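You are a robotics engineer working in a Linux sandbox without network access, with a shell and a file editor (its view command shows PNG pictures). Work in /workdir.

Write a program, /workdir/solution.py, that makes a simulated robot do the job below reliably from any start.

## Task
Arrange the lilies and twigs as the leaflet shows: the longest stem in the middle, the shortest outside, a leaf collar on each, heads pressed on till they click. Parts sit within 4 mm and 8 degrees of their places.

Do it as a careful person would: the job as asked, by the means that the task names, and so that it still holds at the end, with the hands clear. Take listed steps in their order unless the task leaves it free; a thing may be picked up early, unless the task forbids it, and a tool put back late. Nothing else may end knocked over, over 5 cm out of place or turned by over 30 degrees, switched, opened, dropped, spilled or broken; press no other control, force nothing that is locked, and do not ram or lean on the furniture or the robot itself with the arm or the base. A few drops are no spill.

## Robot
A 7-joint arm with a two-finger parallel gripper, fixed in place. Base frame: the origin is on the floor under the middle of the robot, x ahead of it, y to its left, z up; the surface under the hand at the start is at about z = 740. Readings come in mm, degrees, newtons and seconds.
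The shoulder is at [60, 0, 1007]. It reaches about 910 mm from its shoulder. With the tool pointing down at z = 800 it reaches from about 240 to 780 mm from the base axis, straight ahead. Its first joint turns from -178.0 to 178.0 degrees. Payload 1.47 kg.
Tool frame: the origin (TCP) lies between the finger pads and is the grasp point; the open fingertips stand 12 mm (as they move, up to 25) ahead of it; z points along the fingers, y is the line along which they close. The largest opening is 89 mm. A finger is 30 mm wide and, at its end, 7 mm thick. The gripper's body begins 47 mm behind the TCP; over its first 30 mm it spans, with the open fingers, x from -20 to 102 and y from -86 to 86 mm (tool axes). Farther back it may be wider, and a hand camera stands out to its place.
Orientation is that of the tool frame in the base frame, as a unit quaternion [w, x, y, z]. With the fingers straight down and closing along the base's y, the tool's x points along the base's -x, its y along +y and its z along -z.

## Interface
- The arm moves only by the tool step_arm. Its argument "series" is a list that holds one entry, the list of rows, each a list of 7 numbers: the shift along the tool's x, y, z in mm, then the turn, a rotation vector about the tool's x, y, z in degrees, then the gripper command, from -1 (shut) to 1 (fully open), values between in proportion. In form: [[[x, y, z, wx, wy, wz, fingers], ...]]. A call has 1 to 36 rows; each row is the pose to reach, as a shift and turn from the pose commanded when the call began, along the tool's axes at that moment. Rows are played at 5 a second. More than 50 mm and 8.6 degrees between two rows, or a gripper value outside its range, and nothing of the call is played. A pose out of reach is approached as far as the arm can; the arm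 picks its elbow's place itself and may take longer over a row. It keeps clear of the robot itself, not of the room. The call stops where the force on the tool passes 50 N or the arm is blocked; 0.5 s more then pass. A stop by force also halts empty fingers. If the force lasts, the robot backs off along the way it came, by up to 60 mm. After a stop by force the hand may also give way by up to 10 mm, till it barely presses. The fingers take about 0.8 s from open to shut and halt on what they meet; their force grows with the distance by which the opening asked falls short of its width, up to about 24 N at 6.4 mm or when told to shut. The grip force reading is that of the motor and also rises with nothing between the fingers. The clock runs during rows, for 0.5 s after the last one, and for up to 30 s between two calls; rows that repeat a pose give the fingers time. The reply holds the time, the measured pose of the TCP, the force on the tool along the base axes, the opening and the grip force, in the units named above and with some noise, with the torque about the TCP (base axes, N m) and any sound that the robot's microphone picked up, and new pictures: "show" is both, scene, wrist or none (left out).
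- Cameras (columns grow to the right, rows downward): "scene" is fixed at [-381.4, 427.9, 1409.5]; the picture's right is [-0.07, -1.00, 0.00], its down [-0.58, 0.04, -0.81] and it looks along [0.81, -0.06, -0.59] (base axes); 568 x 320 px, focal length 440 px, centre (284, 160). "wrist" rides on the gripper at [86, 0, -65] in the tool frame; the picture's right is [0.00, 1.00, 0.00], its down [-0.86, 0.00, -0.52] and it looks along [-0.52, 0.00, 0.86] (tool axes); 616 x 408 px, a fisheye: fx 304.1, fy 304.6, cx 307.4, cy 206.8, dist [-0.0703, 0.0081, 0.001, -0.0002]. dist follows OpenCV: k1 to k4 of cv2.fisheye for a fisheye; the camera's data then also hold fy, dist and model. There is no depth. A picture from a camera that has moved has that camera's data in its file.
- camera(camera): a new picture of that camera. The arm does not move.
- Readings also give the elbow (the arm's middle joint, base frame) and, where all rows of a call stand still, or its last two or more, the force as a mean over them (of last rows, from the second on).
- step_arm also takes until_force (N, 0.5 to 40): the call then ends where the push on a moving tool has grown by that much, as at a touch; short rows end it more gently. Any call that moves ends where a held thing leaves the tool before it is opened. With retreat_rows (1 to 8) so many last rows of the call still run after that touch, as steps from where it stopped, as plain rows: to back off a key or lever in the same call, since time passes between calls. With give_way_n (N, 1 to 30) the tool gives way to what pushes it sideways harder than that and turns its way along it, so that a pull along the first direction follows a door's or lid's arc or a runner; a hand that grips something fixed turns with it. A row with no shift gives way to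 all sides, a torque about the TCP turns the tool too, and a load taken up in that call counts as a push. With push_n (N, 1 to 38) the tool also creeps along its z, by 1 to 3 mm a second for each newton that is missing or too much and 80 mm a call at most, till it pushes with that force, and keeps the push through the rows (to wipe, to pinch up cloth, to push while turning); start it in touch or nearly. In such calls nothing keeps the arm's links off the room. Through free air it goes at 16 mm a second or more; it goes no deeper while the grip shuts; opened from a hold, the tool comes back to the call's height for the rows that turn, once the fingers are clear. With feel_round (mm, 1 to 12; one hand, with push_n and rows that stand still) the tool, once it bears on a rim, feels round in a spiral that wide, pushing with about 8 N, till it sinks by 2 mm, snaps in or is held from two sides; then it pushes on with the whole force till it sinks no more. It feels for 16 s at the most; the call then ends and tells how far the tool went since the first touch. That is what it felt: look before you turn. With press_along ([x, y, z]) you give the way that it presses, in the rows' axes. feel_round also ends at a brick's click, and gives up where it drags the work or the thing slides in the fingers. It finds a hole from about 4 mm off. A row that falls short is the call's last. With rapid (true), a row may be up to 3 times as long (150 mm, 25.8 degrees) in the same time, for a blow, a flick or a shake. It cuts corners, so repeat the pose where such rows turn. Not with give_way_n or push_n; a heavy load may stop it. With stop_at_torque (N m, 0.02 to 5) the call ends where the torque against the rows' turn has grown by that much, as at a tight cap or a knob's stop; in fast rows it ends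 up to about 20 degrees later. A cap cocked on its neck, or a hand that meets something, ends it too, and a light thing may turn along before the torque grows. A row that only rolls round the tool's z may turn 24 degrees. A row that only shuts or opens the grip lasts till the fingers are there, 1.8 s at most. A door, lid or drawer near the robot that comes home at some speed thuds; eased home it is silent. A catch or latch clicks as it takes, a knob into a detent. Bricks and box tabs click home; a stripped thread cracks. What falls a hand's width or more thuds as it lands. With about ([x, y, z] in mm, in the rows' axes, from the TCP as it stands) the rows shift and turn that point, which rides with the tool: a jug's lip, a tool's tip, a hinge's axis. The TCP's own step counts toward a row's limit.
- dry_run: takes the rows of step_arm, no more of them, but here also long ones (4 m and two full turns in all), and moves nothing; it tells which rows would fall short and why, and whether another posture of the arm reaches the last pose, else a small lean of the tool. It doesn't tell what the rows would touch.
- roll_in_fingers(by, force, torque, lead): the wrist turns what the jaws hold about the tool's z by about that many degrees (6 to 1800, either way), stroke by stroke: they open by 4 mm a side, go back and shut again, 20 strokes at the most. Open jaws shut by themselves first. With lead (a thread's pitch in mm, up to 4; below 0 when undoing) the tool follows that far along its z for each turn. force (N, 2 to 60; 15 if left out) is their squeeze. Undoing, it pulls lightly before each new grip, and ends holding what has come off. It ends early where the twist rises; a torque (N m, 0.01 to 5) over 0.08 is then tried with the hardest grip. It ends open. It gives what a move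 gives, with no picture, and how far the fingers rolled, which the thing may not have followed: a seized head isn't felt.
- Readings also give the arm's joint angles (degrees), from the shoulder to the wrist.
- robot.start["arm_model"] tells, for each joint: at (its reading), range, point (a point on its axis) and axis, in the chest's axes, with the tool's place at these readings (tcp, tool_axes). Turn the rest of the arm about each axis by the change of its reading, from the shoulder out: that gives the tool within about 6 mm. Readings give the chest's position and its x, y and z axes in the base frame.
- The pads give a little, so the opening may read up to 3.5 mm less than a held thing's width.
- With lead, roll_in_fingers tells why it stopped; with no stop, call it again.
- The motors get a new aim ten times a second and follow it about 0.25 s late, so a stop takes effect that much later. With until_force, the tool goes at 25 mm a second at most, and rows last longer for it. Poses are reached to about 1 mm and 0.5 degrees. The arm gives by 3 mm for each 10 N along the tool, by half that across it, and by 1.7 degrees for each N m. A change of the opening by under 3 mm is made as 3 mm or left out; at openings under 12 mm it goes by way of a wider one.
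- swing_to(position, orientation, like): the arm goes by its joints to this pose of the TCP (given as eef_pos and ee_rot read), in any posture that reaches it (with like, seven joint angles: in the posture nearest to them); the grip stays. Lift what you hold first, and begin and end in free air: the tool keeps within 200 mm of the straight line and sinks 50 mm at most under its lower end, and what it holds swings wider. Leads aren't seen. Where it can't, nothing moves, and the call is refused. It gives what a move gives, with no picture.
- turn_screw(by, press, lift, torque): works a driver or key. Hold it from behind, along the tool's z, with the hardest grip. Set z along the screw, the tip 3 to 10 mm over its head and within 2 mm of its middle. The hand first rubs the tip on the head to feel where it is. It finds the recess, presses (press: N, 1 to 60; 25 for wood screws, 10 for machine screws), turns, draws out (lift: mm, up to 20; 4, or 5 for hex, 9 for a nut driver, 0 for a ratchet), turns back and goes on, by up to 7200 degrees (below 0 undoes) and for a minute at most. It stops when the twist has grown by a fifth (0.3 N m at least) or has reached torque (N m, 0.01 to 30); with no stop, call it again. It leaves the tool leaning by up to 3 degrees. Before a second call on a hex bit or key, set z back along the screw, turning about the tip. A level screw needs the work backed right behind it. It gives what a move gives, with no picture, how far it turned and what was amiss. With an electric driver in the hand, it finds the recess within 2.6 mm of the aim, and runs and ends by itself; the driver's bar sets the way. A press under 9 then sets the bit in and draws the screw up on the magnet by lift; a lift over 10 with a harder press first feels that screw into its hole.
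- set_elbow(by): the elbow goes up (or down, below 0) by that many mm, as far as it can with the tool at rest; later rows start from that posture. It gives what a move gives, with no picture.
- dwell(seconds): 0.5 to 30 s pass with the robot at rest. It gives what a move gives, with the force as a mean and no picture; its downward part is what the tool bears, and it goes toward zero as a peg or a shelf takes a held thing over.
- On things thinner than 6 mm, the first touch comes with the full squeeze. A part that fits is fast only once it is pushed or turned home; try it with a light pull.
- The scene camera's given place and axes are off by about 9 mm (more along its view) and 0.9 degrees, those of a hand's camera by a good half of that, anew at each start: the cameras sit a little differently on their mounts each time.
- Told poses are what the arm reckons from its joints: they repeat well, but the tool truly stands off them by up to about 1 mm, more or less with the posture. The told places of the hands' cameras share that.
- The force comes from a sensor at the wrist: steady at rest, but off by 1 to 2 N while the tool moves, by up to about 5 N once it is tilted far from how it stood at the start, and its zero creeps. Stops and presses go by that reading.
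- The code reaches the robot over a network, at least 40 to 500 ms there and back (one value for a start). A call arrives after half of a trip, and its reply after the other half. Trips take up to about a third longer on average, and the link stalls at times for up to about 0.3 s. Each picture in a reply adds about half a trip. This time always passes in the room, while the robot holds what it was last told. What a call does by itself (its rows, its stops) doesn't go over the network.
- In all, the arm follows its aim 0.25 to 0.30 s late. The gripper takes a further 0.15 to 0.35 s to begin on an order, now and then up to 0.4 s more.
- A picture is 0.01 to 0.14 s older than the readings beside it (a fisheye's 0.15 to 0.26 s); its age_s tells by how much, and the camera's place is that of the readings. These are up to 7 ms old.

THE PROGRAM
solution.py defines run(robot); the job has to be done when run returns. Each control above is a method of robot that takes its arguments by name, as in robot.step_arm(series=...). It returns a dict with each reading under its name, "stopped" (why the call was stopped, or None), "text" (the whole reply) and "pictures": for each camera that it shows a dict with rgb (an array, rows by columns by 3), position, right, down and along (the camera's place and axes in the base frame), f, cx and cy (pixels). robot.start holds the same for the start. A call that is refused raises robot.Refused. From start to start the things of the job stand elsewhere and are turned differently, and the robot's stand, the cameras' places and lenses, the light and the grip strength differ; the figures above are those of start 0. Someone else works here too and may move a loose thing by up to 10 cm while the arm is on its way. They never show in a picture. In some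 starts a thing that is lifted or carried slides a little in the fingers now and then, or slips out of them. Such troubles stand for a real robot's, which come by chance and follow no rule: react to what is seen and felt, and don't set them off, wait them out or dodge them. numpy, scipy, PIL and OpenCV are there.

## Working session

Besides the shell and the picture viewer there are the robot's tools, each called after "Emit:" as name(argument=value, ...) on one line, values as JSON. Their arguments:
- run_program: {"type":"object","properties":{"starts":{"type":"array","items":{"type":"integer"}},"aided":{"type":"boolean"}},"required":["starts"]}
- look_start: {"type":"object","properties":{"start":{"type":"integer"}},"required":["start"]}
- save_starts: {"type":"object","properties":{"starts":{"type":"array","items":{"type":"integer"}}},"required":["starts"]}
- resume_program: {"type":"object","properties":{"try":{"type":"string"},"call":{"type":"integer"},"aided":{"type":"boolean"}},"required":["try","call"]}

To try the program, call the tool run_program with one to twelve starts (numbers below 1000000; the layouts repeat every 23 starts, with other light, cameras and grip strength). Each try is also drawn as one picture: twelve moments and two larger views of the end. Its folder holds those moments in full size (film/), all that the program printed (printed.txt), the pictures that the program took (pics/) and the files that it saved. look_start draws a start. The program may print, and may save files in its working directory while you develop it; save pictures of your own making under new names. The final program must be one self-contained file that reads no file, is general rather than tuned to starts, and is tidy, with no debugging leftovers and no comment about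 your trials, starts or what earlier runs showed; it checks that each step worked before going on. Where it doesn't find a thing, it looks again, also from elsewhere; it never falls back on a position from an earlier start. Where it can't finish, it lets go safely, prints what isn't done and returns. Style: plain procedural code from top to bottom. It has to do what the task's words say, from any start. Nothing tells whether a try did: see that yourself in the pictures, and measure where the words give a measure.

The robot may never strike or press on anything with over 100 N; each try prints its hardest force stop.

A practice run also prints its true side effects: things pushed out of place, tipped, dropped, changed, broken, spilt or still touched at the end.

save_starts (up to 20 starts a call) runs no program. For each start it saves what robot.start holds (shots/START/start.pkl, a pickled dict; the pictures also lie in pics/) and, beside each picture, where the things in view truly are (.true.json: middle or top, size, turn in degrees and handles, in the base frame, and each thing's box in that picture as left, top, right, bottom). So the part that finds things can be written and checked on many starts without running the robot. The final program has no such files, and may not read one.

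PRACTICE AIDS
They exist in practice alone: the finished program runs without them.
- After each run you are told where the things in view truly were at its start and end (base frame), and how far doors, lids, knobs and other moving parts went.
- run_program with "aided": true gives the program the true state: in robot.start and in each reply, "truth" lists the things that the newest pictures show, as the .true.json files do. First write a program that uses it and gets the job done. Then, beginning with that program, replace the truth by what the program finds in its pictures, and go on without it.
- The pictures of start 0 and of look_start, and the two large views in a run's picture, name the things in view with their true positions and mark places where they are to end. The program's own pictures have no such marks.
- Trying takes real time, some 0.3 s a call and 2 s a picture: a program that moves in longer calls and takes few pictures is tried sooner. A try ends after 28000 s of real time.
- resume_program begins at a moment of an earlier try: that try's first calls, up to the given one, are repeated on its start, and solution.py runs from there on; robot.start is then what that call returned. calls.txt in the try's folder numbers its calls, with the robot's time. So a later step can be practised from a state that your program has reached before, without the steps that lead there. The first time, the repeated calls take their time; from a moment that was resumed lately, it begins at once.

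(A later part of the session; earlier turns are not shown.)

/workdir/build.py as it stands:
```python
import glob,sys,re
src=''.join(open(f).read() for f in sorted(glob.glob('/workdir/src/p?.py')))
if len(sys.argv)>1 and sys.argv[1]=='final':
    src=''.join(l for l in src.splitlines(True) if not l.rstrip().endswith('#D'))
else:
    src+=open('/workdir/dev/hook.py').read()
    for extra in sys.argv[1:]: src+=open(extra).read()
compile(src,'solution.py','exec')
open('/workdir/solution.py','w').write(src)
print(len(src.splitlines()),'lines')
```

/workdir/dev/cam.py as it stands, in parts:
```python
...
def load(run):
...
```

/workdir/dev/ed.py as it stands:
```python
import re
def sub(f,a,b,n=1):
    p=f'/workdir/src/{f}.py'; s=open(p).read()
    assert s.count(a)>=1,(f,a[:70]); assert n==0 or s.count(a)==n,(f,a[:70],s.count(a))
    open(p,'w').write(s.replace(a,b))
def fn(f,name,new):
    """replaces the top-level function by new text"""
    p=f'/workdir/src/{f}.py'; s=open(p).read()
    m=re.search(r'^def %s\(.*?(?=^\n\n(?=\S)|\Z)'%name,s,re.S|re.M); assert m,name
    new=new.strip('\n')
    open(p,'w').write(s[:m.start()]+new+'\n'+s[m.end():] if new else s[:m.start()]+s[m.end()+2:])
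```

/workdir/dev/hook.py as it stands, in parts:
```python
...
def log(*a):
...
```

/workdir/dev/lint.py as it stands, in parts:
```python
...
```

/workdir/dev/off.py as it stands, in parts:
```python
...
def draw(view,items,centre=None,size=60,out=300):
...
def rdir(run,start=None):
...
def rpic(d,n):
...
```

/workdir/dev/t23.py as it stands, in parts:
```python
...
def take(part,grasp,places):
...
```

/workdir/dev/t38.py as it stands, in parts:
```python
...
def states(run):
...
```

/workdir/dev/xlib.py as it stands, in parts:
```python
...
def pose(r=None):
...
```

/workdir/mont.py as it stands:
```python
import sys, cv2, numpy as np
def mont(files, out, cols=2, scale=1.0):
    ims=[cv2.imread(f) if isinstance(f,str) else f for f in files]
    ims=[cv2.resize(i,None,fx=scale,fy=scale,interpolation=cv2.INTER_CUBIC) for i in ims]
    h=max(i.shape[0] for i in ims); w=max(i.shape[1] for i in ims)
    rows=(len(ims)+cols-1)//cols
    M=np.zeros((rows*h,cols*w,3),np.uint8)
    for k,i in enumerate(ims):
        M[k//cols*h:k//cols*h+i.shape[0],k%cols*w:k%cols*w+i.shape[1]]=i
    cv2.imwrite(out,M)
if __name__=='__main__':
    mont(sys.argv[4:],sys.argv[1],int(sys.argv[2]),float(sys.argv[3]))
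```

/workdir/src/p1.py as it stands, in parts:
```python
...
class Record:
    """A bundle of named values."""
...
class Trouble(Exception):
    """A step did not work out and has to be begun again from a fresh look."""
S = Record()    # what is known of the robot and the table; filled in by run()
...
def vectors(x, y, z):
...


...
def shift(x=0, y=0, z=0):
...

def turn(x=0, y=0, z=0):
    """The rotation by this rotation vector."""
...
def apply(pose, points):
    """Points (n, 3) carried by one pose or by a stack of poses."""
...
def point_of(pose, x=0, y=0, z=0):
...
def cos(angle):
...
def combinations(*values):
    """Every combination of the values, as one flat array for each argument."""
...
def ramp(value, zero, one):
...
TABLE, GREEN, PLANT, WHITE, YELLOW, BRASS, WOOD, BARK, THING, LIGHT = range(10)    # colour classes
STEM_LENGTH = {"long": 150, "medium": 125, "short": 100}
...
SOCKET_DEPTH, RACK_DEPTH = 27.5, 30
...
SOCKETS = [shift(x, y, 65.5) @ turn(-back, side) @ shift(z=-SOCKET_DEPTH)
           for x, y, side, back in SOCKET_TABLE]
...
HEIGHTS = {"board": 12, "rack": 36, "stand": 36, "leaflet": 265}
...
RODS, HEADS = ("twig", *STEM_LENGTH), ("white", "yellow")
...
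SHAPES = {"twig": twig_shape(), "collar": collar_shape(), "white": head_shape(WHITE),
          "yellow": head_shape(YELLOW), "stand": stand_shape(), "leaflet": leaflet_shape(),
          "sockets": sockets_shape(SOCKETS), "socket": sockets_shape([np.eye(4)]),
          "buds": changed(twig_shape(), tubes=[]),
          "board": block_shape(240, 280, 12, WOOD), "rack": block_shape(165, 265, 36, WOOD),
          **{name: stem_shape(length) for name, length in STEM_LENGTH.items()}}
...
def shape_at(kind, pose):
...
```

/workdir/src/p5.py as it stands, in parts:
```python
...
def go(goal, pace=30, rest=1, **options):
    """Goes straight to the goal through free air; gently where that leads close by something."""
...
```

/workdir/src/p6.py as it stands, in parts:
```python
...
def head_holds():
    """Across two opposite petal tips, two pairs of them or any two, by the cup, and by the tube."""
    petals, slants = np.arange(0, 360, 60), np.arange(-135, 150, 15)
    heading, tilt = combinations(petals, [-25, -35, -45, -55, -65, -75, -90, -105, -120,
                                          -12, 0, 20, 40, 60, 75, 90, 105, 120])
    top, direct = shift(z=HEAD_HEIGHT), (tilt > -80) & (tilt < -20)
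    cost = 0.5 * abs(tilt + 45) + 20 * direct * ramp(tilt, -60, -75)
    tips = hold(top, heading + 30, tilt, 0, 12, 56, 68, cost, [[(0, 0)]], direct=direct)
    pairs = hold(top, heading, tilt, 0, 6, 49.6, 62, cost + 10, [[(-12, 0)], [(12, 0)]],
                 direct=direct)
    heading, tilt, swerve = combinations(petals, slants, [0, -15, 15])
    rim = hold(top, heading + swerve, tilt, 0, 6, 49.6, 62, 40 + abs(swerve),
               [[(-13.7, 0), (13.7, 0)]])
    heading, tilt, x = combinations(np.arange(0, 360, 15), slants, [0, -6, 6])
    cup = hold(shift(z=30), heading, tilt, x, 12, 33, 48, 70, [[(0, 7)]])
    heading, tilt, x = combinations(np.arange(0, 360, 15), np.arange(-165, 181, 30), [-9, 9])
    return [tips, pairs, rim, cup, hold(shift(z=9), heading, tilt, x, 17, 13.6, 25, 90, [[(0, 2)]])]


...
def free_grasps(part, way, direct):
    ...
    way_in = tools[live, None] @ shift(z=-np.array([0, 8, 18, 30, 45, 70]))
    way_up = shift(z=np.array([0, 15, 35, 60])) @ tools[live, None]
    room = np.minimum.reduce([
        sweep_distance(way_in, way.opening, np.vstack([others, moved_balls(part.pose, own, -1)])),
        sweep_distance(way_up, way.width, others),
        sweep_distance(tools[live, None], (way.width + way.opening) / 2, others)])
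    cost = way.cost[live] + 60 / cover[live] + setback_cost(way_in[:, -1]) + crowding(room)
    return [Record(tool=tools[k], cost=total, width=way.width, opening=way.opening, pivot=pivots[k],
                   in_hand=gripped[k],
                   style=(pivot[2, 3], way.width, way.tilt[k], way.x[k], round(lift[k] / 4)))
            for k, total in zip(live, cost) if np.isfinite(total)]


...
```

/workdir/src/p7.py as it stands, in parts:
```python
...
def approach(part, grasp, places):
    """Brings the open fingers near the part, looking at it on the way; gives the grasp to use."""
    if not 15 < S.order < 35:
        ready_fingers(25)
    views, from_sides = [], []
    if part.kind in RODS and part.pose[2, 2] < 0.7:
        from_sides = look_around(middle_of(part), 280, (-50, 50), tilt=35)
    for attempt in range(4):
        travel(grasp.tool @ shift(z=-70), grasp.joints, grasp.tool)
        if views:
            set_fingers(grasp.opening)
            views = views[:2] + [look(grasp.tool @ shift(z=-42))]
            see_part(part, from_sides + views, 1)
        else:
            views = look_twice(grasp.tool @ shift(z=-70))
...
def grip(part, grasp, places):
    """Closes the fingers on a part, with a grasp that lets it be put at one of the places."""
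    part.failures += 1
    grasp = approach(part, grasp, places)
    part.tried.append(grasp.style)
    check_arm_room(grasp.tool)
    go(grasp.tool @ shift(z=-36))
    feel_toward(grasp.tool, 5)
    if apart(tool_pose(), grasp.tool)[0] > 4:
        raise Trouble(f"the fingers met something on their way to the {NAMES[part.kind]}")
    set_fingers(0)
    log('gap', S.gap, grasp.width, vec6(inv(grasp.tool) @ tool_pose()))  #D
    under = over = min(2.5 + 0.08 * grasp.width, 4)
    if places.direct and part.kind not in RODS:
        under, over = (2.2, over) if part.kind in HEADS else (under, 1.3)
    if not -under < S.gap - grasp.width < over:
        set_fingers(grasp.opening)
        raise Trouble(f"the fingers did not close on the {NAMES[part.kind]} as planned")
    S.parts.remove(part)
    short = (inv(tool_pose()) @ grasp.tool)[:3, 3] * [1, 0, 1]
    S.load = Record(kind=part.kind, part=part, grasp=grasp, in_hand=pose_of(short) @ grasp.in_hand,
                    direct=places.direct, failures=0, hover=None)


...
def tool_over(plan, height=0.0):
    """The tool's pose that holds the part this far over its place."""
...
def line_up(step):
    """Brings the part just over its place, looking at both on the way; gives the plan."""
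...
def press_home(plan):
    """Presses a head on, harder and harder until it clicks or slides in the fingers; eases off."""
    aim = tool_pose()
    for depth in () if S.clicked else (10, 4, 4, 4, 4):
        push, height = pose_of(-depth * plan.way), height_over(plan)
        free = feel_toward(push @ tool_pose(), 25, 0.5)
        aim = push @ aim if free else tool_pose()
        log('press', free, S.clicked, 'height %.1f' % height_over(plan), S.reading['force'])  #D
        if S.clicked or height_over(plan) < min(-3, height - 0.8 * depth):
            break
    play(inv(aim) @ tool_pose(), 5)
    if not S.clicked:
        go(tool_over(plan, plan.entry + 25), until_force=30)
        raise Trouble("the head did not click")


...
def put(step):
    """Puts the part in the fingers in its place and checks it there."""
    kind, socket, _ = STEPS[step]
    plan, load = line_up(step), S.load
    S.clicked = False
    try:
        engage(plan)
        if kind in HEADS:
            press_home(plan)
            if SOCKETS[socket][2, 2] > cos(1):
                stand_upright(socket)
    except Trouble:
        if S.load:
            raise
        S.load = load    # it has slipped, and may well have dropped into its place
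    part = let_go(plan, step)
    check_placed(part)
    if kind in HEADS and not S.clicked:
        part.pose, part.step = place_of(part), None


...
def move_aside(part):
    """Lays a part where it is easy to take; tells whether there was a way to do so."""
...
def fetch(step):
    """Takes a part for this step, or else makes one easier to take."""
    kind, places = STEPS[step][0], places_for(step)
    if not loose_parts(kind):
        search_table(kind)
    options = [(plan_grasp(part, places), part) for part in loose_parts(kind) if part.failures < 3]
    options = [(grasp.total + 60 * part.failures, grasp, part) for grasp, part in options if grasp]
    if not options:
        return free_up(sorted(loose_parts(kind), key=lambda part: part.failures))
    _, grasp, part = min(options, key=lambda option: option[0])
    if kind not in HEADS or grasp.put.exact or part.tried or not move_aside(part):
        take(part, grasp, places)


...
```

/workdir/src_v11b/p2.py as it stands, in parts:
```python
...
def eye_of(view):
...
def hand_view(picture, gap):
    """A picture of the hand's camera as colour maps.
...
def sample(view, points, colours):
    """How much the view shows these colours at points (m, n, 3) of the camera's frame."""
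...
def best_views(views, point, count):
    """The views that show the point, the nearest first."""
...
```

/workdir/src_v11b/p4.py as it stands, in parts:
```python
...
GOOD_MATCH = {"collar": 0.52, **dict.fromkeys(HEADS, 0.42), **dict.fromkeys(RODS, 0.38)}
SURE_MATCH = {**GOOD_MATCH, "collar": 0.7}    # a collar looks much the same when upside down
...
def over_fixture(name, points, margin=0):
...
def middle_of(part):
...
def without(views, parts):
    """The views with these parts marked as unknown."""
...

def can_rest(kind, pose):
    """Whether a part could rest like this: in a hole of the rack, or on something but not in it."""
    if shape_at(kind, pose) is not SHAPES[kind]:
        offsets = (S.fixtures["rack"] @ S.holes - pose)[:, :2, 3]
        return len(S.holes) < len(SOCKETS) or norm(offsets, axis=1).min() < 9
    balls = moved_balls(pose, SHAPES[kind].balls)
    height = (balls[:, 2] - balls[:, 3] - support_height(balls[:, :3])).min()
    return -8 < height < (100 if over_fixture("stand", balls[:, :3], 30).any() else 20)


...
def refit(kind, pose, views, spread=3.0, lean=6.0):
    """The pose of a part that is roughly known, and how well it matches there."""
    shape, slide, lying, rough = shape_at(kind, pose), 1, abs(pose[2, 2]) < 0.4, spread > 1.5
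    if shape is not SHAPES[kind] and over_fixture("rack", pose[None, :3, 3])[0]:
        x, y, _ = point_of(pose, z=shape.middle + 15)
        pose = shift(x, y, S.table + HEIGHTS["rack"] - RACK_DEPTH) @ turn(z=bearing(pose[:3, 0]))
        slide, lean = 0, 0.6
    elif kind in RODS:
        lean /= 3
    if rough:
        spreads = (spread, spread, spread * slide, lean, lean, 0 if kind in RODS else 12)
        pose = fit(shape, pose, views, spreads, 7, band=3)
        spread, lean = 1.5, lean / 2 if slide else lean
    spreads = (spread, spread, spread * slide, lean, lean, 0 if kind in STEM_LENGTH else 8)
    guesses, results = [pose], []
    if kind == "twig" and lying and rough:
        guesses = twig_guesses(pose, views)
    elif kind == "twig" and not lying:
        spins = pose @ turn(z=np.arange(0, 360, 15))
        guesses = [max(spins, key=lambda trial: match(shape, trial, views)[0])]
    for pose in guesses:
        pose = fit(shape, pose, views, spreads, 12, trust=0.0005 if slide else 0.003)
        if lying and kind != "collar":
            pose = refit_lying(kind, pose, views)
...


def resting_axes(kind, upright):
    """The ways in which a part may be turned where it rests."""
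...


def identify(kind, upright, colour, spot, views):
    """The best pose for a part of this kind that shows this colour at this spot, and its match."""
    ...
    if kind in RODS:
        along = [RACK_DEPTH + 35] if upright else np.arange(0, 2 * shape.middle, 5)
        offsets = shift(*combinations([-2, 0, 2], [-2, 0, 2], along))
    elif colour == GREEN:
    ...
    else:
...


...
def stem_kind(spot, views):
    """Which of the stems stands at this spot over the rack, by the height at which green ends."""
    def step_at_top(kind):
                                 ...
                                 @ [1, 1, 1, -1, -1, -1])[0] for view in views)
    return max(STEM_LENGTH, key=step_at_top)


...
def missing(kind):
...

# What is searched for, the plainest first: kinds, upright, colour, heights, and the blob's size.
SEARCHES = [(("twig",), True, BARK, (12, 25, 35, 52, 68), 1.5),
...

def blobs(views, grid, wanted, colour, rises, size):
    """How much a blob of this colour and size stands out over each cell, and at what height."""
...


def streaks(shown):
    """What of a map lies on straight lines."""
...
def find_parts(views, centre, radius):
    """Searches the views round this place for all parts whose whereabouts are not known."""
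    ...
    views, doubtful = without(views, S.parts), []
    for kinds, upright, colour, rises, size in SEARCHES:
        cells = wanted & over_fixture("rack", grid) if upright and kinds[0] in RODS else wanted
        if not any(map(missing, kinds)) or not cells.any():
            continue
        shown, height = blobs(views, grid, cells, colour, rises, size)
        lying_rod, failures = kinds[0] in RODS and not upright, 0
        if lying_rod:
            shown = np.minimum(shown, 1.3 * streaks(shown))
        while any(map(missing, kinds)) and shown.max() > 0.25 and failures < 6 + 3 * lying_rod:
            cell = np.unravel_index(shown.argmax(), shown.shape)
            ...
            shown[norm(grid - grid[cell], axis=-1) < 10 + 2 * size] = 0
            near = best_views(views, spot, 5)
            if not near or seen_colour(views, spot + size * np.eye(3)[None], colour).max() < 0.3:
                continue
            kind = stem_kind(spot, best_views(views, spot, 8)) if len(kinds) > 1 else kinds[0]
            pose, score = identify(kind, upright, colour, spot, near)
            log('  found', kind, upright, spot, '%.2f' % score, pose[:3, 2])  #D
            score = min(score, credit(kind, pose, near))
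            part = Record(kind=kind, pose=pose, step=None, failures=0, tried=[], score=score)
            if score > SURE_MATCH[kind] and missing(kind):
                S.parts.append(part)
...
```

```bash
cd /workdir && cat runs/03[1-7]_*/log.txt | awk '/^engage/{n=0} /^press/{n++; if($3=="True") c[n]++} END{for(k in c) print k,c[k]}'; python - <<'EOF'
exec(open('/workdir/dev/ed.py').read())
sub('p7','''                    direct=places.direct, failures=0, hover=None)''','''                    gap=S.gap, direct=places.direct, failures=0, hover=None)''')
sub('p7','''(10, 4, 4, 4, 4)''','''(10, 4, 4, 4)''')
sub('p7','''    if not S.clicked:
        go(tool_over(plan, plan.entry + 25), until_force=30)
''','''    if not S.clicked:
        S.load.direct = False
        go(tool_over(plan, plan.entry + 25), until_force=30)
''')
sub('p7','''    plan, load = line_up(step), S.load
    S.clicked = False
''','''    plan, load = line_up(step), S.load
    if kind in HEADS and S.gap < load.gap - 0.5:
        load.direct = False
        raise Trouble("the head has turned in the fingers")
    S.clicked = False
''')
sub('p7','''    if kind not in HEADS or grasp.put.exact or part.tried or not move_aside(part):
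        take(part, grasp, places)''','''    awkward = kind in HEADS and (grasp.tilt < -70 or not grasp.put.exact)
    if not awkward or part.tried or not move_aside(part):
        take(part, grasp, places)''')
sub('p6','''                   in_hand=gripped[k],
''','''                   in_hand=gripped[k], tilt=way.tilt[k],
''')
sub('p6','''    cost = 0.5 * abs(tilt + 45) + 20 * direct * ramp(tilt, -60, -75)''','''    cost = 0.5 * abs(tilt + 45) + direct * np.interp(tilt, [-75, -65, -55], [50, 7, 0])''')
sub('p4','''            near = best_views(views, spot, 5)
            if not near or''','''            if upright and kinds[0] in RODS:
                spot = in_nearest_hole(spot)
            near = best_views(views, spot, 5)
            if not near or''')
sub('p4','''def can_rest(kind, pose):
    """Whether a part could rest like this: in a hole of the rack, or on something but not in it."""
    if shape_at(kind, pose) is not SHAPES[kind]:
        offsets = (S.fixtures["rack"] @ S.holes - pose)[:, :2, 3]
        return len(S.holes) < len(SOCKETS) or norm(offsets, axis=1).min() < 9
''','''def in_nearest_hole(point):
    """The point at this height over the nearest hole of the rack, once all those are known."""
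    if len(S.holes) < len(SOCKETS):
        return point
    holes = (S.fixtures["rack"] @ S.holes)[:, :2, 3]
    return np.append(holes[norm(holes - point[:2], axis=1).argmin()], point[2])


def can_rest(kind, pose):
    """Whether a part could rest like this: in a hole of the rack, or on something but not in it."""
    if shape_at(kind, pose) is not SHAPES[kind]:
        return norm(in_nearest_hole(pose[:3, 3]) - pose[:3, 3]) < 9
''')
EOF
grep -n "def shape_at" -A8 src/p*.py; cat dev/off.py | head -50
```

```text
1 90
2 45
3 3
src/p1.py:289:def shape_at(kind, pose):
src/p1.py-290-    return sunk_shape(kind) if kind in RODS and pose[2, 2] > 0.9 else SHAPES[kind]
import sys,time,importlib; sys.path[:0]=['/workdir/dev','/workdir']
import glob,pickle
from cam import survey,load
from mont import mont
for f in sorted(glob.glob('/workdir/src/p?.py')): exec(compile(open(f).read(),f,'exec'))
np.set_printoptions(precision=2, suppress=True, linewidth=170)
import os; DEBUG=os.environ.get("D")
def log(*a):
    if DEBUG: print(*a)
def log_grasps(*a): pass
S.load=None; S.floor=740
def rpose(r):
    w,x,y,z=r['ee_rot']; return pose_of(r['eef_pos'],Rotation.from_quat([x,y,z,w]).as_matrix())
def setup(shots,cal=True):
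    shots=[r for r in shots if 'wrist' in r['pictures']]
    pics=[r['pictures']['wrist'] for r in shots]
    S.camera=inv(rpose(shots[0]))@told_eye(pics[0]); S.cast=colour_cast(pics)
    S.mount=calibrate(pics) if cal is True else shift(*cal[:3])@turn(*cal[3:])
    return [hand_view(p,r['finger_gap']) for p,r in zip(pics,shots)]
def vec6(T): return np.r_[T[:3,3],rotation_vector(T)]
def draw(view,items,centre=None,size=60,out=300):
    c=centre if centre is not None else point_of(items[0][1],z=SHAPES[items[0][0]].middle)
    E=inv(eye_of(view)); l=apply(E,[c]); u,v=[float(a[0]) for a in to_pixels(view.lens,l)]; h=size*304/norm(l); k=out/(2*h)
    M=np.array([[k,0,-(u-h)*k],[0,k,-(v-h)*k]])
    im=cv2.warpAffine(np.ascontiguousarray(view.lens['rgb'][...,::-1]),M,(out,out),flags=cv2.INTER_CUBIC)
    im=np.clip(im*1.25,0,255).astype(np.uint8)
    for kind,pose in items:
        a,b,col,_=outline(shape_at(kind,pose) if pose[2,3]>700 else SHAPES[kind],inv(E@pose)[:3,3]); p=apply(E@pose,(a+b)[:len(a)//2]/2)
        for x,y in zip(*to_pixels(view.lens,p)): cv2.circle(im,(int(round((x-u+h)*k*16)),int(round((y-v+h)*k*16))),16,(0,0,255),-1,cv2.LINE_AA,4)
    return im
def maps_im(view):
    m=view.maps/255.; col=np.array([[120,60,20],[0,200,0],[0,55,130],[255,255,255],[0,230,255],[0,0,0],[30,70,110],[255,0,255],[0,0,0],[0,0,0]])
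    im=np.clip(np.einsum('kij,kc->ijc',m,col),0,255).astype(np.uint8); im[np.isnan(view.known)]=(0,0,90); return im
import json
def rdir(run,start=None):
    return sorted(glob.glob(f'/workdir/runs/{run:03d}_start{"*" if start is None else start}'))[0]
def rpic(d,n):
    n=rnums(d)[n]
    p=json.load(open(f'{d}/pics/{n:03d}_wrist.json')); p['rgb']=cv2.imread(f'{d}/pics/{n:03d}_wrist.png')[...,::-1].copy(); return p
def rnums(d): return sorted(int(os.path.basename(f).split('_')[0]) for f in glob.glob(d+'/pics/*_wrist.json'))
def rfits(d):
    out=[]
    with open(d+'/fits.pkl','rb') as f:
        while True:
            try: out.append(pickle.load(f))
            except EOFError: return out
def rviews(d,F,tool=False):
    S.cast,S.mount,S.camera=F['cast'],F['mount'],F['camera']
    V=[hand_view(rpic(d,n),g) for n,g in F['views']]
    return [Record(**{**vars(v),'told':S.camera}) for v in V] if tool else V
```

```bash
cd /workdir && python build.py && python dev/lint.py | grep -v "unused local"; cat > dev/t42.py <<'EOF'
exec(open('/workdir/dev/off.py').read())
def _rich(x):
    if isinstance(x,tuple) and len(x)==2 and isinstance(x[0],str) and x[0]=='Record': return Record(**{k:_rich(v) for k,v in x[1].items()})
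    if isinstance(x,list): return [_rich(v) for v in x]
    return x
d=rdir(37,190); f=open(d+'/states.pkl','rb'); ST=[]
while True:
    try: ST.append(pickle.load(f))
    except EOFError: break
DEBUG=1
for call,n in ((224,2),(232,2),(268,2),(305,2)):
    st=[s for s in ST if s['calls']==call][0]
    for k,v in st.items(): setattr(S,k,_rich(v))
    V=[hand_view(rpic(d,k),S.gap) for k in range(st['pics']+1,st['pics']+1+n)]
    print(call,S.last_seen,len(S.holes)); m=len(S.parts)
    find_parts(V,np.array([265,543,760.]),240); print([(p.kind,middle_of(p)) for p in S.parts[m:]])
EOF
python dev/t42.py | cut -c1-150
```

```text
2794 lines
unused ['DEFAULTS', 'log_grasps', 'run', 'stem_shape']
224 [('medium', array([330.4, 502.2, 974.3]))] 9
  found short True [258.91 544.36 811.  ] 0.41 [-0. -0.  1.]
  found short True [258.91 544.36 811.  ] 0.41 [-0. -0.  1.]
  found short True [258.91 544.36 811.  ] 0.41 [-0. -0.  1.]
  found short True [258.91 544.36 811.  ] 0.41 [-0. -0.  1.]
  found medium False [270. 530. 780.] 0.19 [-0.59  0.8   0.06]
  found medium False [276. 518. 780.] 0.19 [-0.59  0.8   0.06]
  found medium False [258. 542. 780.] 0.27 [-0.92  0.22 -0.32]
  found medium False [276. 509. 744.] 0.24 [-0.47  0.8   0.37]
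[]
232 [('medium', array([264.46, 543.44, 808.57]))] 9
  found medium False [267. 536. 780.] 0.33 [-0.75  0.64  0.15]
  found medium False [258. 524. 780.] 0.43 [-0.19 -0.97 -0.17]
  found medium False [297. 500. 744.] 0.37 [ 0.7  -0.61 -0.38]
[]
268 [('medium', array([318.  , 524.41, 791.82]))] 9
  found long True [258.91 544.36 811.  ] 0.40 [0.02 0.   1.  ]
  found long True [258.91 544.36 811.  ] 0.40 [0.02 0.   1.  ]
  found medium False [270. 530. 780.] 0.23 [-0.62  0.76 -0.16]
  found medium False [276. 518. 780.] 0.23 [ 0.62 -0.78  0.02]
  found medium False [258. 542. 780.] 0.22 [ 0.65 -0.76  0.03]
  found medium False [243. 539. 780.] 0.20 [0.96 0.28 0.03]
  found medium False [279. 509. 744.] 0.25 [-0.59 -0.81  0.03]
[]
305 [('medium', array([317.73, 524.98, 791.98]))] 9
  found long True [258.91 544.36 811.  ] 0.40 [ 0.01 -0.    1.  ]
  found long True [258.91 544.36 811.  ] 0.40 [ 0.01 -0.    1.  ]
  found medium False [267. 533. 780.] 0.25 [-0.59  0.8  -0.01]
  found medium False [273. 521. 780.] 0.24 [-0.62  0.77 -0.17]
  found medium False [258. 545. 780.] 0.30 [ 0.08 -0.97  0.22]
  found medium False [246. 539. 780.] 0.22 [-0.93 -0.31  0.2 ]
  found medium False [282. 503. 744.] 0.28 [ 0.54 -0.81 -0.23]
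[]
```

```bash
cd /workdir && cat >> dev/t42.py <<'EOF'
ims=[]
for call,n in ((224,2),(232,2),(268,2),(341,2)):
    st=[s for s in ST if s['calls']==call][0]
    for k in range(st['pics']+1,st['pics']+1+n):
        v=hand_view(rpic(d,k),0); ims.append(draw(v,[('medium',shift(258.3,546.4,746))],None,110,320))
cv2.imwrite('/workdir/v/a.png',np.vstack([np.hstack(ims[:4]),np.hstack(ims[4:])]))
EOF
sed -i 's/^for call,n in ((224,2),(232,2),(268,2),(305,2)):/for call,n in ((224,2),):/' dev/t42.py; python dev/t42.py >/dev/null
```

```text
(no output)
```

View /workdir/v/a.png

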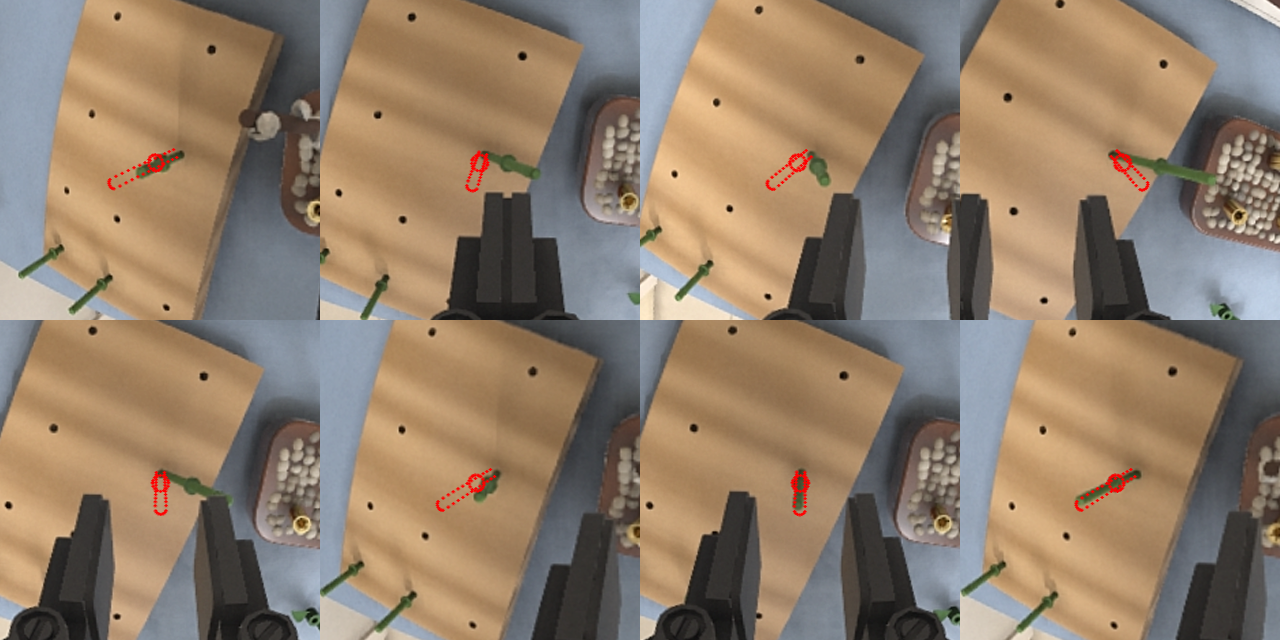

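```bash
cd /workdir && python - <<'EOF'
exec(open('/workdir/dev/ed.py').read())
fn('p4','resting_axes','''def resting_axes(kind, stance):
    """The ways in which a part may be turned where it rests."""
    if stance == "standing":
        return turn(z=np.arange(0, 180, 15) if kind == "collar" else [0])
    if stance == "leaning":
        yaw, tilt = combinations(np.arange(0, 360, 10), [12, 20, 28, 38, 50, 62])
        return turn(z=yaw) @ turn(y=tilt)
    if kind in RODS:
        yaw, tilt = combinations(np.arange(0, 360, 5), [78, 90, 102])
        return turn(z=yaw) @ turn(y=tilt)
    if kind == "collar":
        yaw, roll, tilt = combinations(np.arange(0, 360, 20), [-18, 0, 18], [85, 172])
        return turn(z=yaw) @ turn(y=roll) @ turn(x=tilt)
    yaw, tilt = combinations(np.arange(0, 360, 15), [60, 76])
    axes = np.vstack([turn(z=yaw) @ turn(y=tilt), turn(x=[0, 180])])
    return np.vstack([axes, axes @ turn(z=30)])
''')
sub('p4','''def identify(kind, upright, colour, spot, views):''','''def identify(kind, stance, colour, spot, views):''')
sub('p4','''resting_axes(kind, upright)''','''resting_axes(kind, stance)''',0)
sub('p4','''        along = [RACK_DEPTH + 35] if upright else np.arange(0, 2 * shape.middle, 5)
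''','''        along = {"standing": [RACK_DEPTH + 35], "leaning": np.arange(10, 50, 5),
                 "lying": np.arange(0, 2 * shape.middle, 5)}[stance]
''')
s=open('src/p4.py').read()
a=s.index('# What is searched for'); b=s.index('def blobs')
s=s[:a]+'''# What is searched for, the plainest first: kinds, stance, colour, heights, and the blob's size.
SEARCHES = [(("twig",), "standing", BARK, (12, 25, 35, 52, 68), 1.5),
            (tuple(STEM_LENGTH), "standing", GREEN, (12, 25, 35, 45, 58), 1.5),
            (("yellow",), "lying", YELLOW, (18, 30, 46), 10),
            (("white",), "lying", WHITE, (18, 30, 46), 10),
            (("collar",), "standing", GREEN, (8,), 3),
            (("white",), "lying", GREEN, (8,), 3),
            (("collar",), "lying", GREEN, (8,), 3),
            (("collar",), "lying", GREEN, (21,), 3),
            *[((kind,), stance, BARK if kind == "twig" else GREEN, (height,), 1.5)
              for stance, height in (("lying", 4.5), ("leaning", 14)) for kind in RODS]]


'''+s[b:]
open('src/p4.py','w').write(s)
sub('p4','''    for kinds, upright, colour, rises, size in SEARCHES:
        cells = wanted & over_fixture("rack", grid) if upright and kinds[0] in RODS else wanted
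''','''    for kinds, stance, colour, rises, size in SEARCHES:
        racked, lying_rod = (kinds[0] in RODS and stance == way for way in ("standing", "lying"))
        cells = wanted & over_fixture("rack", grid) if racked else wanted
''')
sub('p4','''        lying_rod, failures = kinds[0] in RODS and not upright, 0
        if lying_rod:
            shown = np.minimum(shown, 1.3 * streaks(shown))
''','''        shown, failures = np.minimum(shown, 1.3 * streaks(shown)) if lying_rod else shown, 0
''')
sub('p4','''            if upright and kinds[0] in RODS:
                spot = in_nearest_hole(spot)
''','''            spot = in_nearest_hole(spot) if racked else spot
''')
sub('p4','''identify(kind, upright, colour, spot, near)''','''identify(kind, stance, colour, spot, near)''')
sub('p4','''log('  found', kind, upright,''','''log('  found', kind, stance,''')
sub('p4','''    if shape is not SHAPES[kind] and over_fixture("rack", pose[None, :3, 3])[0]:''','''    if kind in RODS and pose[2, 2] > cos(8) and over_fixture("rack", pose[None, :3, 3])[0]:''')
sub('p7','''    if part.kind in RODS and part.pose[2, 2] < 0.7:
        from_sides''','''    if part.kind in RODS and part.pose[2, 2] < cos(12):
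        from_sides''')
EOF
grep -n "^RODS\|^SURE_MATCH\|^GOOD_MATCH\|^FAIR_MATCH\|POOR_MATCH =" -A1 src/p*.py; sed -i 's/^for call,n in ((224,2),):/for call,n in ((224,2),(232,2),(232,6),(268,2),(305,2),(341,2)):/' dev/t42.py; time python dev/t42.py | cut -c1-150 | grep -v "lying\|standing.* 0\.[0-4]"
```

```text
src/p1.py:157:RODS, HEADS = ("twig", *STEM_LENGTH), ("white", "yellow")
src/p1.py-158-SORTS = {"twig": "twig", **dict.fromkeys(STEM_LENGTH, "stem"), "collar": "collar",
--
src/p4.py:5:GOOD_MATCH = {"collar": 0.52, **dict.fromkeys(HEADS, 0.42), **dict.fromkeys(RODS, 0.38)}
src/p4.py:6:SURE_MATCH = {**GOOD_MATCH, "collar": 0.7}    # a collar looks much the same when upside down
src/p4.py:7:FAIR_MATCH, POOR_MATCH = 0.32, 0.19
src/p4.py-8-
224 [('medium', array([330.4, 502.2, 974.3]))] 9
  found medium leaning [261. 542. 790.] 0.81 [ 0.28 -0.04  0.96]
[('medium', array([274.4 , 540.94, 830.78]))]
232 [('medium', array([264.46, 543.44, 808.57]))] 9
  found medium leaning [261. 542. 790.] 0.77 [ 0.28 -0.05  0.96]
[('medium', array([274.4 , 541.06, 830.38]))]
232 [('medium', array([264.46, 543.44, 808.57]))] 9
  found medium leaning [261. 542. 790.] 0.80 [ 0.28 -0.04  0.96]
[('medium', array([274.38, 541.29, 831.13]))]
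268 [('medium', array([318.  , 524.41, 791.82]))] 9
  found medium leaning [261. 542. 790.] 0.79 [ 0.28 -0.04  0.96]
[('medium', array([274.56, 540.99, 830.81]))]
305 [('medium', array([317.73, 524.98, 791.98]))] 9
  found medium leaning [291. 488. 754.] 0.81 [0.   0.35 0.94]
  found medium leaning [261. 542. 790.] 0.80 [ 0.28 -0.04  0.96]
[('medium', array([274.71, 540.97, 831.6 ]))]
341 [('medium', array([322.16, 523.67, 797.99]))] 9
[('medium', array([197.86, 553.37, 781.32]))]
real	0m35.633s
user	0m34.818s
sys	0m0.447s
```

```bash
cd /workdir && sed -i 's/^for call,n in ((224,2),(232,2),(232,6),(268,2),(305,2),(341,2)):/for call,n in ((341,2),):/' dev/t42.py; python dev/t42.py | cut -c1-150; grep -h "found.*True" runs/03[4-7]*/log.txt | awk '{k=($2=="twig")?"twig":($2=="collar")?"collar":"stem"; s=$0; sub(/.*\] 0\./,"",s); print k, "0." substr(s,1,1)}' | sort | uniq -c
```

```text
341 [('medium', array([322.16, 523.67, 797.99]))] 9
  found short standing [258.91 544.36 811.  ] 0.57 [0.01 0.05 1.  ]
  found short standing [258.91 544.36 811.  ] 0.57 [0.01 0.05 1.  ]
  found short standing [258.91 544.36 811.  ] 0.57 [0.01 0.05 1.  ]
  found short standing [258.91 544.36 811.  ] 0.57 [0.01 0.05 1.  ]
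  found medium lying [219.  551.  780.5] 0.51 [ 0.99 -0.15  0.03]
[('medium', array([197.86, 553.37, 781.32]))]
      3 collar 0.1
     13 collar 0.2
     22 collar 0.3
     21 collar 0.4
      5 collar 0.5
     22 collar 0.6
     69 collar 0.7
     33 collar 0.8
      1 stem 0.0
      3 stem 0.1
      6 stem 0.2
     11 stem 0.3
      3 stem 0.4
      2 stem 0.5
     11 stem 0.6
     91 stem 0.7
     19 stem 0.8
      1 twig 0.0
      4 twig 0.1
      4 twig 0.2
      4 twig 0.3
      5 twig 0.5
     55 twig 0.6
     39 twig 0.7
```

```bash
cd /workdir && python - <<'EOF'
exec(open('/workdir/dev/ed.py').read())
fn('p4','in_nearest_hole','')
sub('p4','''        return norm(in_nearest_hole(pose[:3, 3]) - pose[:3, 3]) < 9
''','''        offsets = (S.fixtures["rack"] @ S.holes - pose)[:, :2, 3]
        return len(S.holes) < len(SOCKETS) or norm(offsets, axis=1).min() < 9
''')
sub('p4','''            spot = in_nearest_hole(spot) if racked else spot
''','')
sub('p4','''    return max(STEM_LENGTH, key=step_at_top)''','''    return max(filter(missing, STEM_LENGTH), key=step_at_top)''')
sub('p4','''"""Which of the stems stands at this spot over the rack, by the height at which green ends."""''','''"""Which of the missing stems stands at this spot of the rack, by where its green ends."""''')
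sub('p4','''SURE_MATCH = {**GOOD_MATCH, "collar": 0.7}    # a collar looks much the same when upside down''','''SURE_MATCH = {**GOOD_MATCH, "collar": 0.7, "twig": 0.48, **dict.fromkeys(STEM_LENGTH, 0.56)}''')
sub('p4','''            if score > SURE_MATCH[kind] and missing(kind):''','''            if score > SURE_MATCH[kind]:''')
EOF
sed -i 's/^for call,n in ((341,2),):/for call,n in ((341,2),(224,2),(232,2),(305,2)):/' dev/t42.py; python dev/t42.py | cut -c1-150 | grep -v "lying.* 0\.[0-3]"; sed -n '/^def find_parts/,$p' src/p4.py
```

```text
341 [('medium', array([322.16, 523.67, 797.99]))] 9
  found medium standing [258. 545. 811.] 0.82 [0.01 0.04 1.  ]
[('medium', array([258.09, 546.04, 808.51]))]
224 [('medium', array([330.4, 502.2, 974.3]))] 9
  found medium standing [273. 539. 811.] 0.36 [0.05 0.03 1.  ]
  found medium standing [261. 545. 811.] 0.34 [ 0.03 -0.    1.  ]
  found medium standing [282. 521. 811.] 0.21 [0.05 0.07 1.  ]
  found medium standing [246. 548. 811.] 0.21 [ 0. -0.  1.]
  found medium leaning [261. 542. 790.] 0.81 [ 0.28 -0.04  0.96]
[('medium', array([274.4 , 540.94, 830.78]))]
232 [('medium', array([264.46, 543.44, 808.57]))] 9
  found medium standing [270. 539. 811.] 0.43 [0.08 0.1  0.99]
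  found medium standing [288. 527. 811.] 0.35 [0.07 0.1  0.99]
  found medium lying [258.  524.  780.5] 0.43 [-0.19 -0.97 -0.17]
  found medium leaning [261. 542. 790.] 0.77 [ 0.28 -0.05  0.96]
[('medium', array([274.4 , 541.06, 830.38]))]
305 [('medium', array([317.73, 524.98, 791.98]))] 9
  found medium standing [267. 542. 811.] 0.30 [ 0.02 -0.06  1.  ]
  found medium standing [276. 530. 811.] 0.26 [ 0.01 -0.02  1.  ]
  found medium leaning [291. 488. 754.] 0.81 [0.   0.35 0.94]
  found medium leaning [261. 542. 790.] 0.80 [ 0.28 -0.04  0.96]
[('medium', array([274.71, 540.97, 831.6 ]))]
def find_parts(views, centre, radius):
    """Searches the views round this place for all parts whose whereabouts are not known."""
    grid = level_grid(centre, radius + 40, 3, 0)
    grid[..., 2] = support_height(grid)
    wanted = (depth_in(S.outline, grid) > -10) & (norm((grid - centre)[..., :2], axis=-1) < radius)
    wanted &= ~over_fixture("leaflet", grid) & (norm(grid[..., :2], axis=-1) < 980)
    views, doubtful = without(views, S.parts), []
    for kinds, stance, colour, rises, size in SEARCHES:
        racked, lying_rod = (kinds[0] in RODS and stance == way for way in ("standing", "lying"))
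        cells = wanted & over_fixture("rack", grid) if racked else wanted
        if not any(map(missing, kinds)) or not cells.any():
            continue
        shown, height = blobs(views, grid, cells, colour, rises, size)
        shown, failures = np.minimum(shown, 1.3 * streaks(shown)) if lying_rod else shown, 0
        while any(map(missing, kinds)) and shown.max() > 0.25 and failures < 6 + 3 * lying_rod:
            cell = np.unravel_index(shown.argmax(), shown.shape)
            spot = grid[cell] + height[cell] * UP
            shown[norm(grid - grid[cell], axis=-1) < 10 + 2 * size] = 0
            near = best_views(views, spot, 5)
            if not near or seen_colour(views, spot + size * np.eye(3)[None], colour).max() < 0.3:
                continue
            kind = stem_kind(spot, best_views(views, spot, 8)) if len(kinds) > 1 else kinds[0]
            pose, score = identify(kind, stance, colour, spot, near)
            log('  found', kind, stance, spot, '%.2f' % score, pose[:3, 2])  #D
            score = min(score, credit(kind, pose, near))
            part = Record(kind=kind, pose=pose, step=None, failures=0, tried=[], score=score)
            if score > SURE_MATCH[kind]:
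                S.parts.append(part)
                views = without(views, [part])
            else:
                doubtful.append(part)
                failures += 1 if score < GOOD_MATCH[kind] else 0.5
                if lying_rod and score < POOR_MATCH:
                    shown[cKDTree(hull_points(kind, pose)[:, :2]).query(grid[..., :2])[0] < 5] = 0
    for part in sorted(doubtful, key=lambda part: -part.score):
        near = best_views(views, middle_of(part), 5)
        score, seen = match(shape_at(part.kind, part.pose), part.pose, near)
        if missing(part.kind) and min(score, part.score) > FAIR_MATCH and seen > 0.3:
            S.parts.append(part)
            views = without(views, [part])
```

```bash
cd /workdir && cat > dev/t43.py <<'EOF'
exec(open('/workdir/dev/off.py').read())
def _rich(x):
    if isinstance(x,tuple) and len(x)==2 and isinstance(x[0],str) and x[0]=='Record': return Record(**{k:_rich(v) for k,v in x[1].items()})
    if isinstance(x,list): return [_rich(v) for v in x]
    return x
for d in sum([sorted(glob.glob('/workdir/runs/%03d_start*'%int(a))) for a in sys.argv[1:]],[]):
    st=pickle.load(open(d+'/states.pkl','rb'))
    for k,v in st.items(): setattr(S,k,_rich(v))
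    old=S.parts; S.parts=[]; S.holes=np.zeros((0,4,4)); t=time.time()
    V=[hand_view(rpic(d,k),88.8) for k in range(st['pics']+1)]
    find_parts(V,np.array([450,0,0]),950)
    bad=[(p.kind,middle_of(p)) for p in S.parts if not any(o.kind==p.kind and norm(middle_of(o)-middle_of(p))<3 for o in old)]
    print(d[-12:],len(old),len(S.parts),bad,'%.0f s'%(time.time()-t),flush=True)
EOF
(python dev/t43.py 36 34 > /tmp/a.txt 2>&1 &) ; python dev/t43.py 37 35; sleep 20; cat /tmp/a.txt
```

```text
037_start186 19 19 [('long', array([143.49, 388.02, 820.99])), ('medium', array([177.48, 466.1 , 808.5 ]))] 45 s
037_start188 19 19 [] 58 s
037_start189 19 19 [] 47 s
037_start190 19 19 [] 23 s
037_start191 19 19 [] 40 s
037_start205 18 18 [] 41 s
035_start136 18 18 [('twig', array([176.42, 711.93, 850.97]))] 96 s
035_start140 19 19 [] 42 s
035_start148 19 18 [] 21 s
035_start153 19 19 [] 17 s
035_start154 19 19 [] 24 s
035_start155 19 19 [] 21 s
036_start161 19 19 [] 22 s
036_start162 19 19 [] 40 s
036_start164 19 19 [] 21 s
036_start169 19 19 [] 48 s
036_start174 19 19 [] 22 s
036_start182 19 19 [] 28 s
034_start117 18 18 [] 44 s
034_start118 19 19 [] 20 s
034_start125 19 19 [] 21 s
034_start131 19 19 [] 28 s
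034_start136 19 19 [] 26 s
/034_start73 18 18 [] 60 s
```

```bash
cd /workdir && sed -i "s#'/workdir/runs/%03d_start\*'%int(a)#'/workdir/runs/0'+a+'*'#" dev/t43.py && D=1 python dev/t43.py 37_start186 35_start148 | grep -v -e collar -e twig | cut -c1-120 | head -50; grep found runs/037_start186/log.txt | head -14 | grep -v twig
```

```text
  found short standing [ 99. 501. 811.] 0.76 [0. 0. 1.]
  found long standing [144. 387. 811.] 0.58 [ 0.02 -0.03  1.  ]
  found short standing [120. 444. 811.] 0.77 [-0.  0.  1.]
  found medium standing [156. 522. 811.] 0.75 [ 0.   -0.01  1.  ]
  found medium standing [177. 465. 811.] 0.58 [ 0. -0.  1.]
  found yellow lying [759. 264. 758.] 0.69 [ 0.96 -0.01  0.29]
  found yellow lying [ 738. -144.  758.] 0.36 [-0.59  0.77  0.24]
  found yellow lying [ 723. -117.  786.] 0.16 [-0.33  0.88  0.34]
  found white lying [894. -30. 770.] 0.59 [ 0.58 -0.78  0.24]
  found white lying [657.  93. 770.] 0.63 [ 0.23 -0.91  0.35]
  found white lying [546.  57. 782.] 0.57 [ 0.82 -0.4   0.41]
037_start186 19 19 [('long', array([143.49, 388.02, 820.99])), ('medium', array([177.48, 466.1 , 808.5 ]))] 26 s
  found short standing [420. 579. 811.] 0.68 [ 0.01 -0.03  1.  ]
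  found medium standing [480. 564. 811.] 0.65 [-0.   -0.02  1.  ]
  found medium standing [393. 462. 811.] 0.75 [ 0.02 -0.02  1.  ]
  found short standing [408. 519. 811.] 0.73 [ 0.03 -0.04  1.  ]
  found long standing [465. 507. 811.] 0.74 [ 0.   -0.02  1.  ]
  found yellow lying [ 672. -237.  758.] 0.62 [0.47 0.84 0.27]
  found yellow lying [ 384. -246.  758.] 0.69 [0.15 0.96 0.22]
  found white lying [354.  21. 758.] 0.66 [-0.47 -0.84  0.28]
  found white lying [ 543. -270.  758.] 0.65 [0.95 0.18 0.25]
  found white lying [ 645. -123.  758.] 0.60 [-0.55  0.66  0.51]
035_start148 19 18 [] 14 s
  found short True [ 99. 501. 811.] 0.76 [ 0. -0.  1.]
  found short True [120. 444. 811.] 0.74 [0. 0. 1.]
  found medium True [144. 387. 811.] 0.79 [ 0. -0.  1.]
  found medium True [156. 522. 811.] 0.72 [ 0. -0.  1.]
  found long True [177. 465. 811.] 0.73 [0. 0. 1.]
  found yellow False [759. 264. 758.] 0.69 [ 1.  -0.   0.3]
  found yellow False [ 738. -144.  758.] 0.36 [-0.6  0.8  0.2]
  found yellow False [ 723. -117.  786.] 0.16 [-0.3  0.9  0.3]
  found white False [894. -30. 770.] 0.59 [ 0.6 -0.8  0.2]
  found white False [657.  93. 770.] 0.63 [ 0.2 -0.9  0.4]
```

```bash
cd /workdir && cat > dev/t44.py <<'EOF'
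exec(open('/workdir/dev/off.py').read())
def _rich(x):
    if isinstance(x,tuple) and len(x)==2 and isinstance(x[0],str) and x[0]=='Record': return Record(**{k:_rich(v) for k,v in x[1].items()})
    if isinstance(x,list): return [_rich(v) for v in x]
    return x
def step_at_top(kind,spot,views):
    top = S.table + HEIGHTS["rack"] - RACK_DEPTH + STEM_LENGTH[kind]
    points = vectors(spot[0], spot[1], top + np.array([[-15, -10, -5, 7, 11, 15]]))
    return sum(np.nan_to_num(sample(view, apply(inv(eye_of(view)), points), [GREEN] * 6) @ [1, 1, 1, -1, -1, -1])[0] for view in views)/len(views)/3
for d in sum([sorted(glob.glob('/workdir/runs/0'+a+'*')) for a in sys.argv[1:]],[]):
    st=pickle.load(open(d+'/states.pkl','rb'))
    for k,v in st.items(): setattr(S,k,_rich(v))
    V=without([hand_view(rpic(d,k),88.8) for k in range(st['pics']+1)],[p for p in S.parts if p.kind=='twig'])
    out=[]
    for p in S.parts:
        if p.kind in STEM_LENGTH:
            spot=point_of(p.pose,z=65); near=best_views(V,spot,5); n8=best_views(V,spot,8)
            sc={k:refit(k,p.pose,near)[1] for k in STEM_LENGTH}
            tp={k:step_at_top(k,spot,n8) for k in STEM_LENGTH}
            tq={k:step_at_top(k,spot+[1.5,-1.5,0],n8) for k in STEM_LENGTH}
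            mg=lambda s:s[p.kind]-max(v for k,v in s.items() if k!=p.kind)
            out.append('%s %.2f/%.2f/%.2f'%(p.kind[0],mg(sc),mg(tp),mg(tq)))
    print(d[-12:],' '.join(out),flush=True)
EOF
(python dev/t44.py 36 34 > /tmp/a.txt 2>&1 &) ; python dev/t44.py 37 35; sleep 10; cat /tmp/a.txt
```

```text
037_start186 s 0.28/0.73/0.59 s 0.27/0.87/0.45 m 0.21/0.03/-0.03 m 0.26/0.87/0.81 l 0.19/0.72/0.56
037_start188 s 0.34/0.95/0.90 m 0.23/0.86/0.78 s 0.30/0.68/0.70 m 0.24/0.75/0.82 l 0.20/0.85/0.81
037_start189 s 0.34/0.98/0.91 m 0.23/0.85/0.68 s 0.36/0.85/0.71 m 0.19/1.00/0.90 l 0.17/0.73/0.60
037_start190 s 0.23/0.37/0.23 m 0.20/0.46/0.54 s 0.19/0.12/0.44 m 0.22/0.71/0.82 l 0.22/0.78/0.85
037_start191 s 0.34/0.80/0.84 s 0.36/0.93/0.91 m 0.21/0.74/0.83 m 0.22/0.99/0.87 l 0.19/0.87/0.72
037_start205 s 0.30/0.57/0.50 m 0.26/0.81/0.79 s 0.32/0.88/0.83 m 0.18/0.46/0.36 l 0.16/0.44/0.54
035_start136 s 0.31/0.63/0.56 m 0.29/0.70/0.65 s 0.34/0.72/0.64 m 0.21/0.52/0.50 l 0.21/0.59/0.60
035_start140 s 0.29/0.63/0.57 s 0.28/0.49/0.46 m 0.18/0.63/0.62 m 0.21/0.42/0.48 l 0.17/0.66/0.59
035_start148 s 0.22/0.57/0.54 m 0.18/0.45/0.49 m 0.24/0.59/0.63 s 0.26/0.42/0.39 l 0.18/0.43/0.48
035_start153 s 0.25/0.63/0.52 m 0.22/0.62/0.44 s 0.28/0.82/0.75 m 0.23/1.00/0.97 l 0.16/0.80/0.74
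035_start154 s 0.36/0.85/0.82 m 0.28/0.72/0.69 s 0.34/0.90/0.72 m 0.26/0.47/0.42 l 0.20/0.56/0.54
035_start155 s 0.24/0.62/0.49 s 0.29/0.69/0.62 m 0.18/0.48/0.32 m 0.23/0.51/0.59 l 0.15/0.38/0.38
036_start161 s 0.32/0.73/0.69 s 0.34/0.84/0.77 m 0.26/0.69/0.73 m 0.24/0.81/0.79 l 0.20/0.75/0.74
036_start162 s 0.31/0.84/0.65 s 0.33/0.81/0.62 m 0.19/0.52/0.35 m 0.26/0.78/0.70 l 0.16/0.77/0.86
036_start164 s 0.29/0.96/0.95 s 0.36/0.79/0.71 m 0.27/0.82/0.79 m 0.21/0.64/0.70 l 0.22/0.62/0.68
036_start169 s 0.30/0.73/0.74 s 0.35/0.71/0.65 m 0.23/0.74/0.68 m 0.25/0.85/0.65 l 0.19/0.75/0.69
036_start174 s 0.31/0.65/0.55 m 0.20/0.73/0.64 s 0.29/0.76/0.54 m 0.25/0.85/0.74 l 0.15/0.53/0.45
036_start182 s 0.29/0.87/0.82 m 0.29/0.84/0.83 m 0.18/0.53/0.43 s 0.32/0.80/0.79 l 0.18/0.39/0.45
034_start117 s 0.25/0.72/0.63 s 0.21/0.70/0.56 m 0.22/0.69/0.65 m 0.19/0.39/0.53 l 0.18/0.67/0.58
034_start118 s 0.28/0.99/0.96 m 0.21/0.85/0.76 m 0.20/0.86/0.86 s 0.34/0.85/0.79 l 0.17/0.60/0.61
034_start125 s 0.25/0.58/0.51 s 0.24/0.21/0.32 m 0.18/0.75/0.77 m 0.25/0.60/0.52 l 0.19/0.66/0.67
034_start131 s 0.31/0.85/0.85 s 0.35/0.85/0.82 m 0.22/0.83/0.81 m 0.24/0.60/0.60 l 0.19/0.62/0.58
034_start136 s 0.32/0.62/0.56 m 0.27/0.66/0.63 s 0.31/0.74/0.67 m 0.21/0.62/0.59 l 0.21/0.60/0.58
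/034_start73 m 0.17/0.87/0.76 s 0.30/0.82/0.77 s 0.30/0.80/0.85 m 0.23/0.60/0.73 l 0.18/0.98/0.92
```

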